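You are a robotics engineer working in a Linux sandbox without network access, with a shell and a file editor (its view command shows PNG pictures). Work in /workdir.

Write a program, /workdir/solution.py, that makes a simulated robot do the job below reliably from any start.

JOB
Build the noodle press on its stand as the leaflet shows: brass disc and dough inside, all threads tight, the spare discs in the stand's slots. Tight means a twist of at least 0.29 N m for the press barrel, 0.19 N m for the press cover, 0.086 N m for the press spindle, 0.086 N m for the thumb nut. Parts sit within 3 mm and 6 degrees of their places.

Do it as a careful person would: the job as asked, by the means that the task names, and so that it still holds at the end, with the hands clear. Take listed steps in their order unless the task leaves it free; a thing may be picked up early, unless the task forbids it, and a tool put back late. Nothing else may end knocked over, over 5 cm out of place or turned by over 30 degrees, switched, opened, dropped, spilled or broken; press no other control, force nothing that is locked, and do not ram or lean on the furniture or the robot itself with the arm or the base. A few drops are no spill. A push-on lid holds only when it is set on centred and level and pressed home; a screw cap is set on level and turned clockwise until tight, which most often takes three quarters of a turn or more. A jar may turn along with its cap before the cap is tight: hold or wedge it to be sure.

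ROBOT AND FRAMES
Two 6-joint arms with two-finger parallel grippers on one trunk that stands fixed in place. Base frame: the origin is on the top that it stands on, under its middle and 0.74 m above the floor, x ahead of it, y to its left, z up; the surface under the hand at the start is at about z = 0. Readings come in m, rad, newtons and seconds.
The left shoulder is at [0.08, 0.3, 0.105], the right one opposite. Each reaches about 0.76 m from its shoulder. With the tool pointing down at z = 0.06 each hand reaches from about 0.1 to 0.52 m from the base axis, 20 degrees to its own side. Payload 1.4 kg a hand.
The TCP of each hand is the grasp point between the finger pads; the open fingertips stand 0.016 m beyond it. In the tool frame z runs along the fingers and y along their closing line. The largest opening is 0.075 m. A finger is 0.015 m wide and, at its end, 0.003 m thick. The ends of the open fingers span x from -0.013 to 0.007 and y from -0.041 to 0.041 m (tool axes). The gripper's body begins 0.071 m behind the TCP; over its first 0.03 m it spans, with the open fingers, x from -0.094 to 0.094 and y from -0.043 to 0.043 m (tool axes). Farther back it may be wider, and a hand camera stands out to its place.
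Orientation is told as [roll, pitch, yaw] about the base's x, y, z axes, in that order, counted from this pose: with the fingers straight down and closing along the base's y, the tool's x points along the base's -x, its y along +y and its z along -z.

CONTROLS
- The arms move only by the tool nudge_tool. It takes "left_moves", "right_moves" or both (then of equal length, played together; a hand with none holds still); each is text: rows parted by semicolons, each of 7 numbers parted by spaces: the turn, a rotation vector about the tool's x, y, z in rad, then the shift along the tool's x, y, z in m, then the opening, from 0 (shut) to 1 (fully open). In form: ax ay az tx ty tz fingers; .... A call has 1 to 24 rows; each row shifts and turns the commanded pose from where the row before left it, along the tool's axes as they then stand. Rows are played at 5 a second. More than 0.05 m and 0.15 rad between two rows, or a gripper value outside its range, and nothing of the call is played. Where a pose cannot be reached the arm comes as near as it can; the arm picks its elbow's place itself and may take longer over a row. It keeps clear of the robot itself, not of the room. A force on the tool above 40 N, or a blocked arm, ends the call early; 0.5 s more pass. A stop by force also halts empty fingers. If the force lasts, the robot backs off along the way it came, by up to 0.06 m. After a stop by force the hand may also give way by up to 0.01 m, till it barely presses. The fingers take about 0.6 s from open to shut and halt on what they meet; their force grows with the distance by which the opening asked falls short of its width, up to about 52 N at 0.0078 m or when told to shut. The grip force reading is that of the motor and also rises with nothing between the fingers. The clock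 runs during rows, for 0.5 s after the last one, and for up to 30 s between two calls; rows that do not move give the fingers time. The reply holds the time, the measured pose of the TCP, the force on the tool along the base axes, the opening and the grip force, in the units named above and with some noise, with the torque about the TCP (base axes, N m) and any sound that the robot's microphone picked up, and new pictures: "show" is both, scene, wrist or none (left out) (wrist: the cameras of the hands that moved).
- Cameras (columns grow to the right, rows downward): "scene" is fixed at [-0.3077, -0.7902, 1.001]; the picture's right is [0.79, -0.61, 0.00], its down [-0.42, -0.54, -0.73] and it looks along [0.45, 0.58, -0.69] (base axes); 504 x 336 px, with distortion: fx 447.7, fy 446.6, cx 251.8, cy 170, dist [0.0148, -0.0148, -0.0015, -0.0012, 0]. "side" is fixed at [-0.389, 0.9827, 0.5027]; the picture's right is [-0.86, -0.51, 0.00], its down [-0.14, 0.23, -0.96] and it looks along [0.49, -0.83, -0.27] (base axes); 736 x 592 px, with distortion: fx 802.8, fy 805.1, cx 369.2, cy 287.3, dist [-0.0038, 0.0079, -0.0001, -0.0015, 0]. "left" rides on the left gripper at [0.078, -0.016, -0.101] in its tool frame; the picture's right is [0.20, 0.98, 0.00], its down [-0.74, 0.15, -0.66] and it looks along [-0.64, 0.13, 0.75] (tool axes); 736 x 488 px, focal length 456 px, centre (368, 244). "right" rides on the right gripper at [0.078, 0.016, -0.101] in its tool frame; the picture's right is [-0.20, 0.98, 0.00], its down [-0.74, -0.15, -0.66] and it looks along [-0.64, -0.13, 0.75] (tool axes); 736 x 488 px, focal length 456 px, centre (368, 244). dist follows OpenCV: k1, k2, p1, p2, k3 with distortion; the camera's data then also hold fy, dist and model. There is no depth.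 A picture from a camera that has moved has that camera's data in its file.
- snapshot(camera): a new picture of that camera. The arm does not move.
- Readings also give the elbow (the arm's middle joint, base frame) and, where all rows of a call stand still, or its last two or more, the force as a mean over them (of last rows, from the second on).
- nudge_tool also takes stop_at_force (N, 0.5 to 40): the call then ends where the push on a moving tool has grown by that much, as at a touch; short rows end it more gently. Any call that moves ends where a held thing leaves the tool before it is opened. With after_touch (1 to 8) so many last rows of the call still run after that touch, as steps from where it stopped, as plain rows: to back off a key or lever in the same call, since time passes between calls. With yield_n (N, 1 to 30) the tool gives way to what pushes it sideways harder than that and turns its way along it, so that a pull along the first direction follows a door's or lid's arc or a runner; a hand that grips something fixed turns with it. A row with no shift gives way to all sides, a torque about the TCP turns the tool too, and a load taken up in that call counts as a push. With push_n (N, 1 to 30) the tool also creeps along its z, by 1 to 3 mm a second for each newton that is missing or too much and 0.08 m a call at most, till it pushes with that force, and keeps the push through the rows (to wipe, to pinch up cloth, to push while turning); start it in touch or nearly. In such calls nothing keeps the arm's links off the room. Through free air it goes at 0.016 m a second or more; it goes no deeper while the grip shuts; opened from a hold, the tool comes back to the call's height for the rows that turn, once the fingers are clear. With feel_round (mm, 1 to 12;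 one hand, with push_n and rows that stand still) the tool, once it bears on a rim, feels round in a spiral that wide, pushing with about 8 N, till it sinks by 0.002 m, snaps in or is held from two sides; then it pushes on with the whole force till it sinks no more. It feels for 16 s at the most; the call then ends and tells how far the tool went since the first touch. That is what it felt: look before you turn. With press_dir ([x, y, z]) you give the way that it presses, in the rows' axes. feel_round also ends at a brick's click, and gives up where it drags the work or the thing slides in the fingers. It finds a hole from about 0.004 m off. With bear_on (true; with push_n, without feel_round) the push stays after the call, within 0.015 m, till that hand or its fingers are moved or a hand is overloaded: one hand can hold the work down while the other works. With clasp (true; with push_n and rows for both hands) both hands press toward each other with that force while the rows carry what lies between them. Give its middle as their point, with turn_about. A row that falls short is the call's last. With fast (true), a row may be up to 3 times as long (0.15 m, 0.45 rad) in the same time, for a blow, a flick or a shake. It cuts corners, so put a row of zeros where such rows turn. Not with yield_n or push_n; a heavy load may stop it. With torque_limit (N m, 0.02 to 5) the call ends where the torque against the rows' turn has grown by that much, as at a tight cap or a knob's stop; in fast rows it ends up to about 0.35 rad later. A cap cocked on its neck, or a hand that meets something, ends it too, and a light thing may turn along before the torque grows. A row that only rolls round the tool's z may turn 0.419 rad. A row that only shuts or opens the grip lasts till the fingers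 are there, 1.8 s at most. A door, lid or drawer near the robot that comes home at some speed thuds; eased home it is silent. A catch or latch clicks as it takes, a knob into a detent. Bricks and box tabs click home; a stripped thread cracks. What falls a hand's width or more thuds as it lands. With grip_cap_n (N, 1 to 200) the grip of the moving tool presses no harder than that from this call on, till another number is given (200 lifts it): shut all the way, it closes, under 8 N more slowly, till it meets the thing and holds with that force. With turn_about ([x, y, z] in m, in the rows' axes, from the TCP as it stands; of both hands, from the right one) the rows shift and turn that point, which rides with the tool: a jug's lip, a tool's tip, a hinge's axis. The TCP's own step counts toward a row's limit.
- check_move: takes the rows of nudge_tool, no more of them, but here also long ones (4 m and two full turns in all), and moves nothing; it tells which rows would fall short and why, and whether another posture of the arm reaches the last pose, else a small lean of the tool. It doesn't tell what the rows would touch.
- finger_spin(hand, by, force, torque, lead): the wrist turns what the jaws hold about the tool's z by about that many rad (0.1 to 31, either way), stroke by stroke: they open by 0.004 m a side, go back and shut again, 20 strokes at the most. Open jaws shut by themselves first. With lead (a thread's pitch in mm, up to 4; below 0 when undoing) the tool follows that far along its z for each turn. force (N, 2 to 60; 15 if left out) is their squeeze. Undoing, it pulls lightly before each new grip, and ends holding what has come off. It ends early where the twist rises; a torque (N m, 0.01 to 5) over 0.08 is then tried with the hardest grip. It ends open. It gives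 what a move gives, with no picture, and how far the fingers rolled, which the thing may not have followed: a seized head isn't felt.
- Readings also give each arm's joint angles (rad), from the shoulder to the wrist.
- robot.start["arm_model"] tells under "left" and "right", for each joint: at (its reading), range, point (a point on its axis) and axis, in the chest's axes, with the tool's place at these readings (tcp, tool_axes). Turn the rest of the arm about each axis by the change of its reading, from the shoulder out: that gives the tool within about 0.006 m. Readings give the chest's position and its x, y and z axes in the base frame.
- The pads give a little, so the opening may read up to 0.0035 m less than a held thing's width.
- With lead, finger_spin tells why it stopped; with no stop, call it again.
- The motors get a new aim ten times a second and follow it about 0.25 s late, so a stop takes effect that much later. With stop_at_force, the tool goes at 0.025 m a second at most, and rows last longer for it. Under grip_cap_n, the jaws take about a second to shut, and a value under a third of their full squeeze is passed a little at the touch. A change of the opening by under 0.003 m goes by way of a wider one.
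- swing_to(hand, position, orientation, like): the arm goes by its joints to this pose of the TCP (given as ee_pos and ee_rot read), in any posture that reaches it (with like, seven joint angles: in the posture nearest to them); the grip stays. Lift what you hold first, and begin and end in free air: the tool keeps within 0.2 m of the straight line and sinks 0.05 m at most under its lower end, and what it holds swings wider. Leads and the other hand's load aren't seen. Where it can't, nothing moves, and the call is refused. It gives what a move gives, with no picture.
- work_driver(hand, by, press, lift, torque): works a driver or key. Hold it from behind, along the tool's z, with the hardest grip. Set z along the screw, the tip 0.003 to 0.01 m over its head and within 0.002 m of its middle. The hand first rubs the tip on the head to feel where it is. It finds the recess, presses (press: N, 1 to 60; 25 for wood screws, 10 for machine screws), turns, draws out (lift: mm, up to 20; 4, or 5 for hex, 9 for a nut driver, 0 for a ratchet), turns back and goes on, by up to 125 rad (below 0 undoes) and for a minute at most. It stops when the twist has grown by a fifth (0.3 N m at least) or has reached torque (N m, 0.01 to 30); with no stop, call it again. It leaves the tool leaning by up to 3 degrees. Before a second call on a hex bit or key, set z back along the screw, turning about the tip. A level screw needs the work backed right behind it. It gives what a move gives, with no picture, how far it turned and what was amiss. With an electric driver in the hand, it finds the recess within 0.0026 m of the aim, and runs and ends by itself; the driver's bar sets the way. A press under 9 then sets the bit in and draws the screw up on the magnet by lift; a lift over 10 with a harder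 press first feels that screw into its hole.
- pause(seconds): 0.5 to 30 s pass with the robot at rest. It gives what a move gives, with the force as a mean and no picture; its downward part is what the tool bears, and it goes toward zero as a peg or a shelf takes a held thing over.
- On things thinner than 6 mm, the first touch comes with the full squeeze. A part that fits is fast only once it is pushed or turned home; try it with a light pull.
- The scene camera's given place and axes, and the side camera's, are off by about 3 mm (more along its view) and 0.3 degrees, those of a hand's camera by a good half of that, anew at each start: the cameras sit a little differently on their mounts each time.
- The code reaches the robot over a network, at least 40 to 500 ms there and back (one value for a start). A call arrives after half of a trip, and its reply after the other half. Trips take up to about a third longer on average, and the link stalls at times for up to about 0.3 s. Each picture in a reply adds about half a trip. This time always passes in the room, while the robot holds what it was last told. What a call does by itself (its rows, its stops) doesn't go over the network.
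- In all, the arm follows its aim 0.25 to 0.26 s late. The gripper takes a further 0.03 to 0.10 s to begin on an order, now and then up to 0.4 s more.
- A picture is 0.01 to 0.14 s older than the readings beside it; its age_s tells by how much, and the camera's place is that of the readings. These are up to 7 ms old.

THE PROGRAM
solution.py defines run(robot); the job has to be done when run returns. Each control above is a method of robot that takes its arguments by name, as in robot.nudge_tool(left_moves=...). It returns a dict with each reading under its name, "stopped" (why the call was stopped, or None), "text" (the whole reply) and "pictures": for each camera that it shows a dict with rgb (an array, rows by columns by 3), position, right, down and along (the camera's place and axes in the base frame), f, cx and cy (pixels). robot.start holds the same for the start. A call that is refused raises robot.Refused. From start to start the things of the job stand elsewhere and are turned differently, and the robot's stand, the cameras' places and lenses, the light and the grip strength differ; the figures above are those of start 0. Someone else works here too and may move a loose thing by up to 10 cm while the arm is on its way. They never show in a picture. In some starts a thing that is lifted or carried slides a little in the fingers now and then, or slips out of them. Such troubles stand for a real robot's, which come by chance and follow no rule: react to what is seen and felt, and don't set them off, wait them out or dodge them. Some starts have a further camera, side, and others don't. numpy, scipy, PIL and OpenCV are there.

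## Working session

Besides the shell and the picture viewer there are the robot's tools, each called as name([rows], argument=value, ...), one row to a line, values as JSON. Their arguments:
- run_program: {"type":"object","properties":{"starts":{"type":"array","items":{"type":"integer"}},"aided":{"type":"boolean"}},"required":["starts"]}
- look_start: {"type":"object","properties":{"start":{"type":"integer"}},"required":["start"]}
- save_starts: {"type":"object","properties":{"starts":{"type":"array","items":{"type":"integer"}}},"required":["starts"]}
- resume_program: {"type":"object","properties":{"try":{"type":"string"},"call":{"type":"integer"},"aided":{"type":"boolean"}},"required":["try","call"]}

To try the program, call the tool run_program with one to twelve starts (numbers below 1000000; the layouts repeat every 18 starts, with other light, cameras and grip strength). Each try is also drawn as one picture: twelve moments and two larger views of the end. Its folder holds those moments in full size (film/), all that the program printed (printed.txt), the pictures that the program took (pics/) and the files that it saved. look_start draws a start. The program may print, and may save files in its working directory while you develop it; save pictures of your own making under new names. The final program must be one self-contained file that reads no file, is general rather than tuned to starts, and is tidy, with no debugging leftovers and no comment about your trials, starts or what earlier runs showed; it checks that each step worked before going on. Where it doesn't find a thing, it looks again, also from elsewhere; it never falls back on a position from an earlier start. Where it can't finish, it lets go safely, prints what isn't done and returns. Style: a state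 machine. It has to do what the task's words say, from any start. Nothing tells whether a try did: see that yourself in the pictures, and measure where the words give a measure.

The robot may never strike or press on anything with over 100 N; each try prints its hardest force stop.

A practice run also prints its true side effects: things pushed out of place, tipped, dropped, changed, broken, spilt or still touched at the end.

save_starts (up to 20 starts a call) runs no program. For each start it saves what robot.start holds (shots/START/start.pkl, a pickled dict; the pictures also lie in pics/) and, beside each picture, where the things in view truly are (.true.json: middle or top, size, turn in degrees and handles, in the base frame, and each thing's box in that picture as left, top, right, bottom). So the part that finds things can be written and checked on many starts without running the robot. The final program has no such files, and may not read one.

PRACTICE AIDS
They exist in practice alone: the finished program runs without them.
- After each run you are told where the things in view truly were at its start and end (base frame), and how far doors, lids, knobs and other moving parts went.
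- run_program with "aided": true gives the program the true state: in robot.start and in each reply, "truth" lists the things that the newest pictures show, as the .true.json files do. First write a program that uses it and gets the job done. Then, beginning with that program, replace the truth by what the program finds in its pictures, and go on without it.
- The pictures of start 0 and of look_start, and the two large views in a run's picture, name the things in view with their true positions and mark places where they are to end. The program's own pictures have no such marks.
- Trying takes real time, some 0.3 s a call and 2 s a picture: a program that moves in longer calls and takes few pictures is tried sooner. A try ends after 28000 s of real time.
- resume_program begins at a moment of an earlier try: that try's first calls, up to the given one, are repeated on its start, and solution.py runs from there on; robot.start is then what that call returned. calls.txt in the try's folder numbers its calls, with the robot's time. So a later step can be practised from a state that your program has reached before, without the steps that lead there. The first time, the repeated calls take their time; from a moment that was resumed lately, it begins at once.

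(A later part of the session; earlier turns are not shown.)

View /workdir/v/a.png

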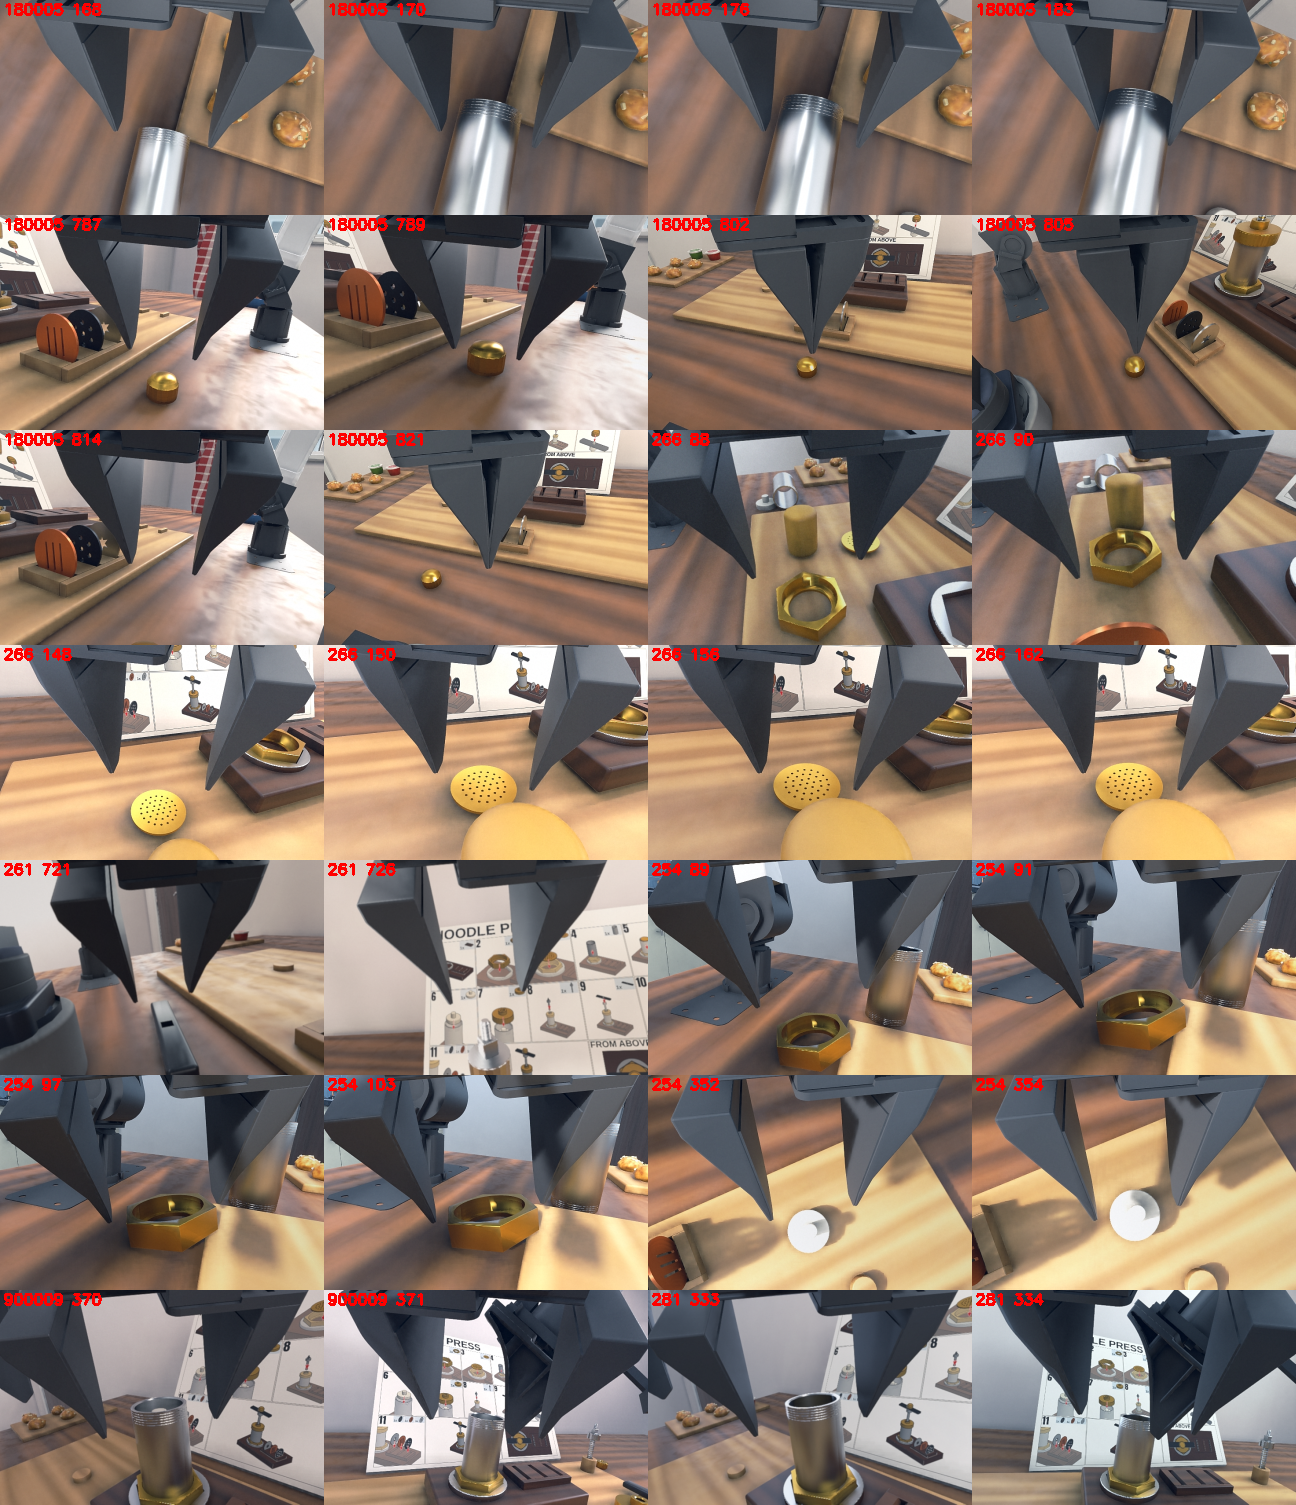

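```bash
cd /workdir; cmp solution.py runs/065_start450014/solution.py && cmp solution.py runs/063_start258/solution.py && echo same; grep -nE "\b(dbg|tell|show|keep|mark|open|pickle|truth|imwrite)\(" solution.py; grep -n "truth\|^import\|^from\|print(" solution.py; grep -niE "#.*(trial|start [0-9]|run [0-9]|earlier)" solution.py; awk 'length>100' solution.py | wc -l
```

```text
same
9:from contextlib import suppress
10:from copy import copy
11:from functools import lru_cache, partial
12:from itertools import islice
13:from typing import NamedTuple
15:import cv2
16:import numpy as np
17:from numpy.linalg import inv, norm
18:from scipy.spatial.transform import Rotation
1986:                print("Setback in %s: %s" % (state.__name__, setback))
2254:        print("Not done: " + ", ".join(missing) if missing else "The press is built.")
0
```

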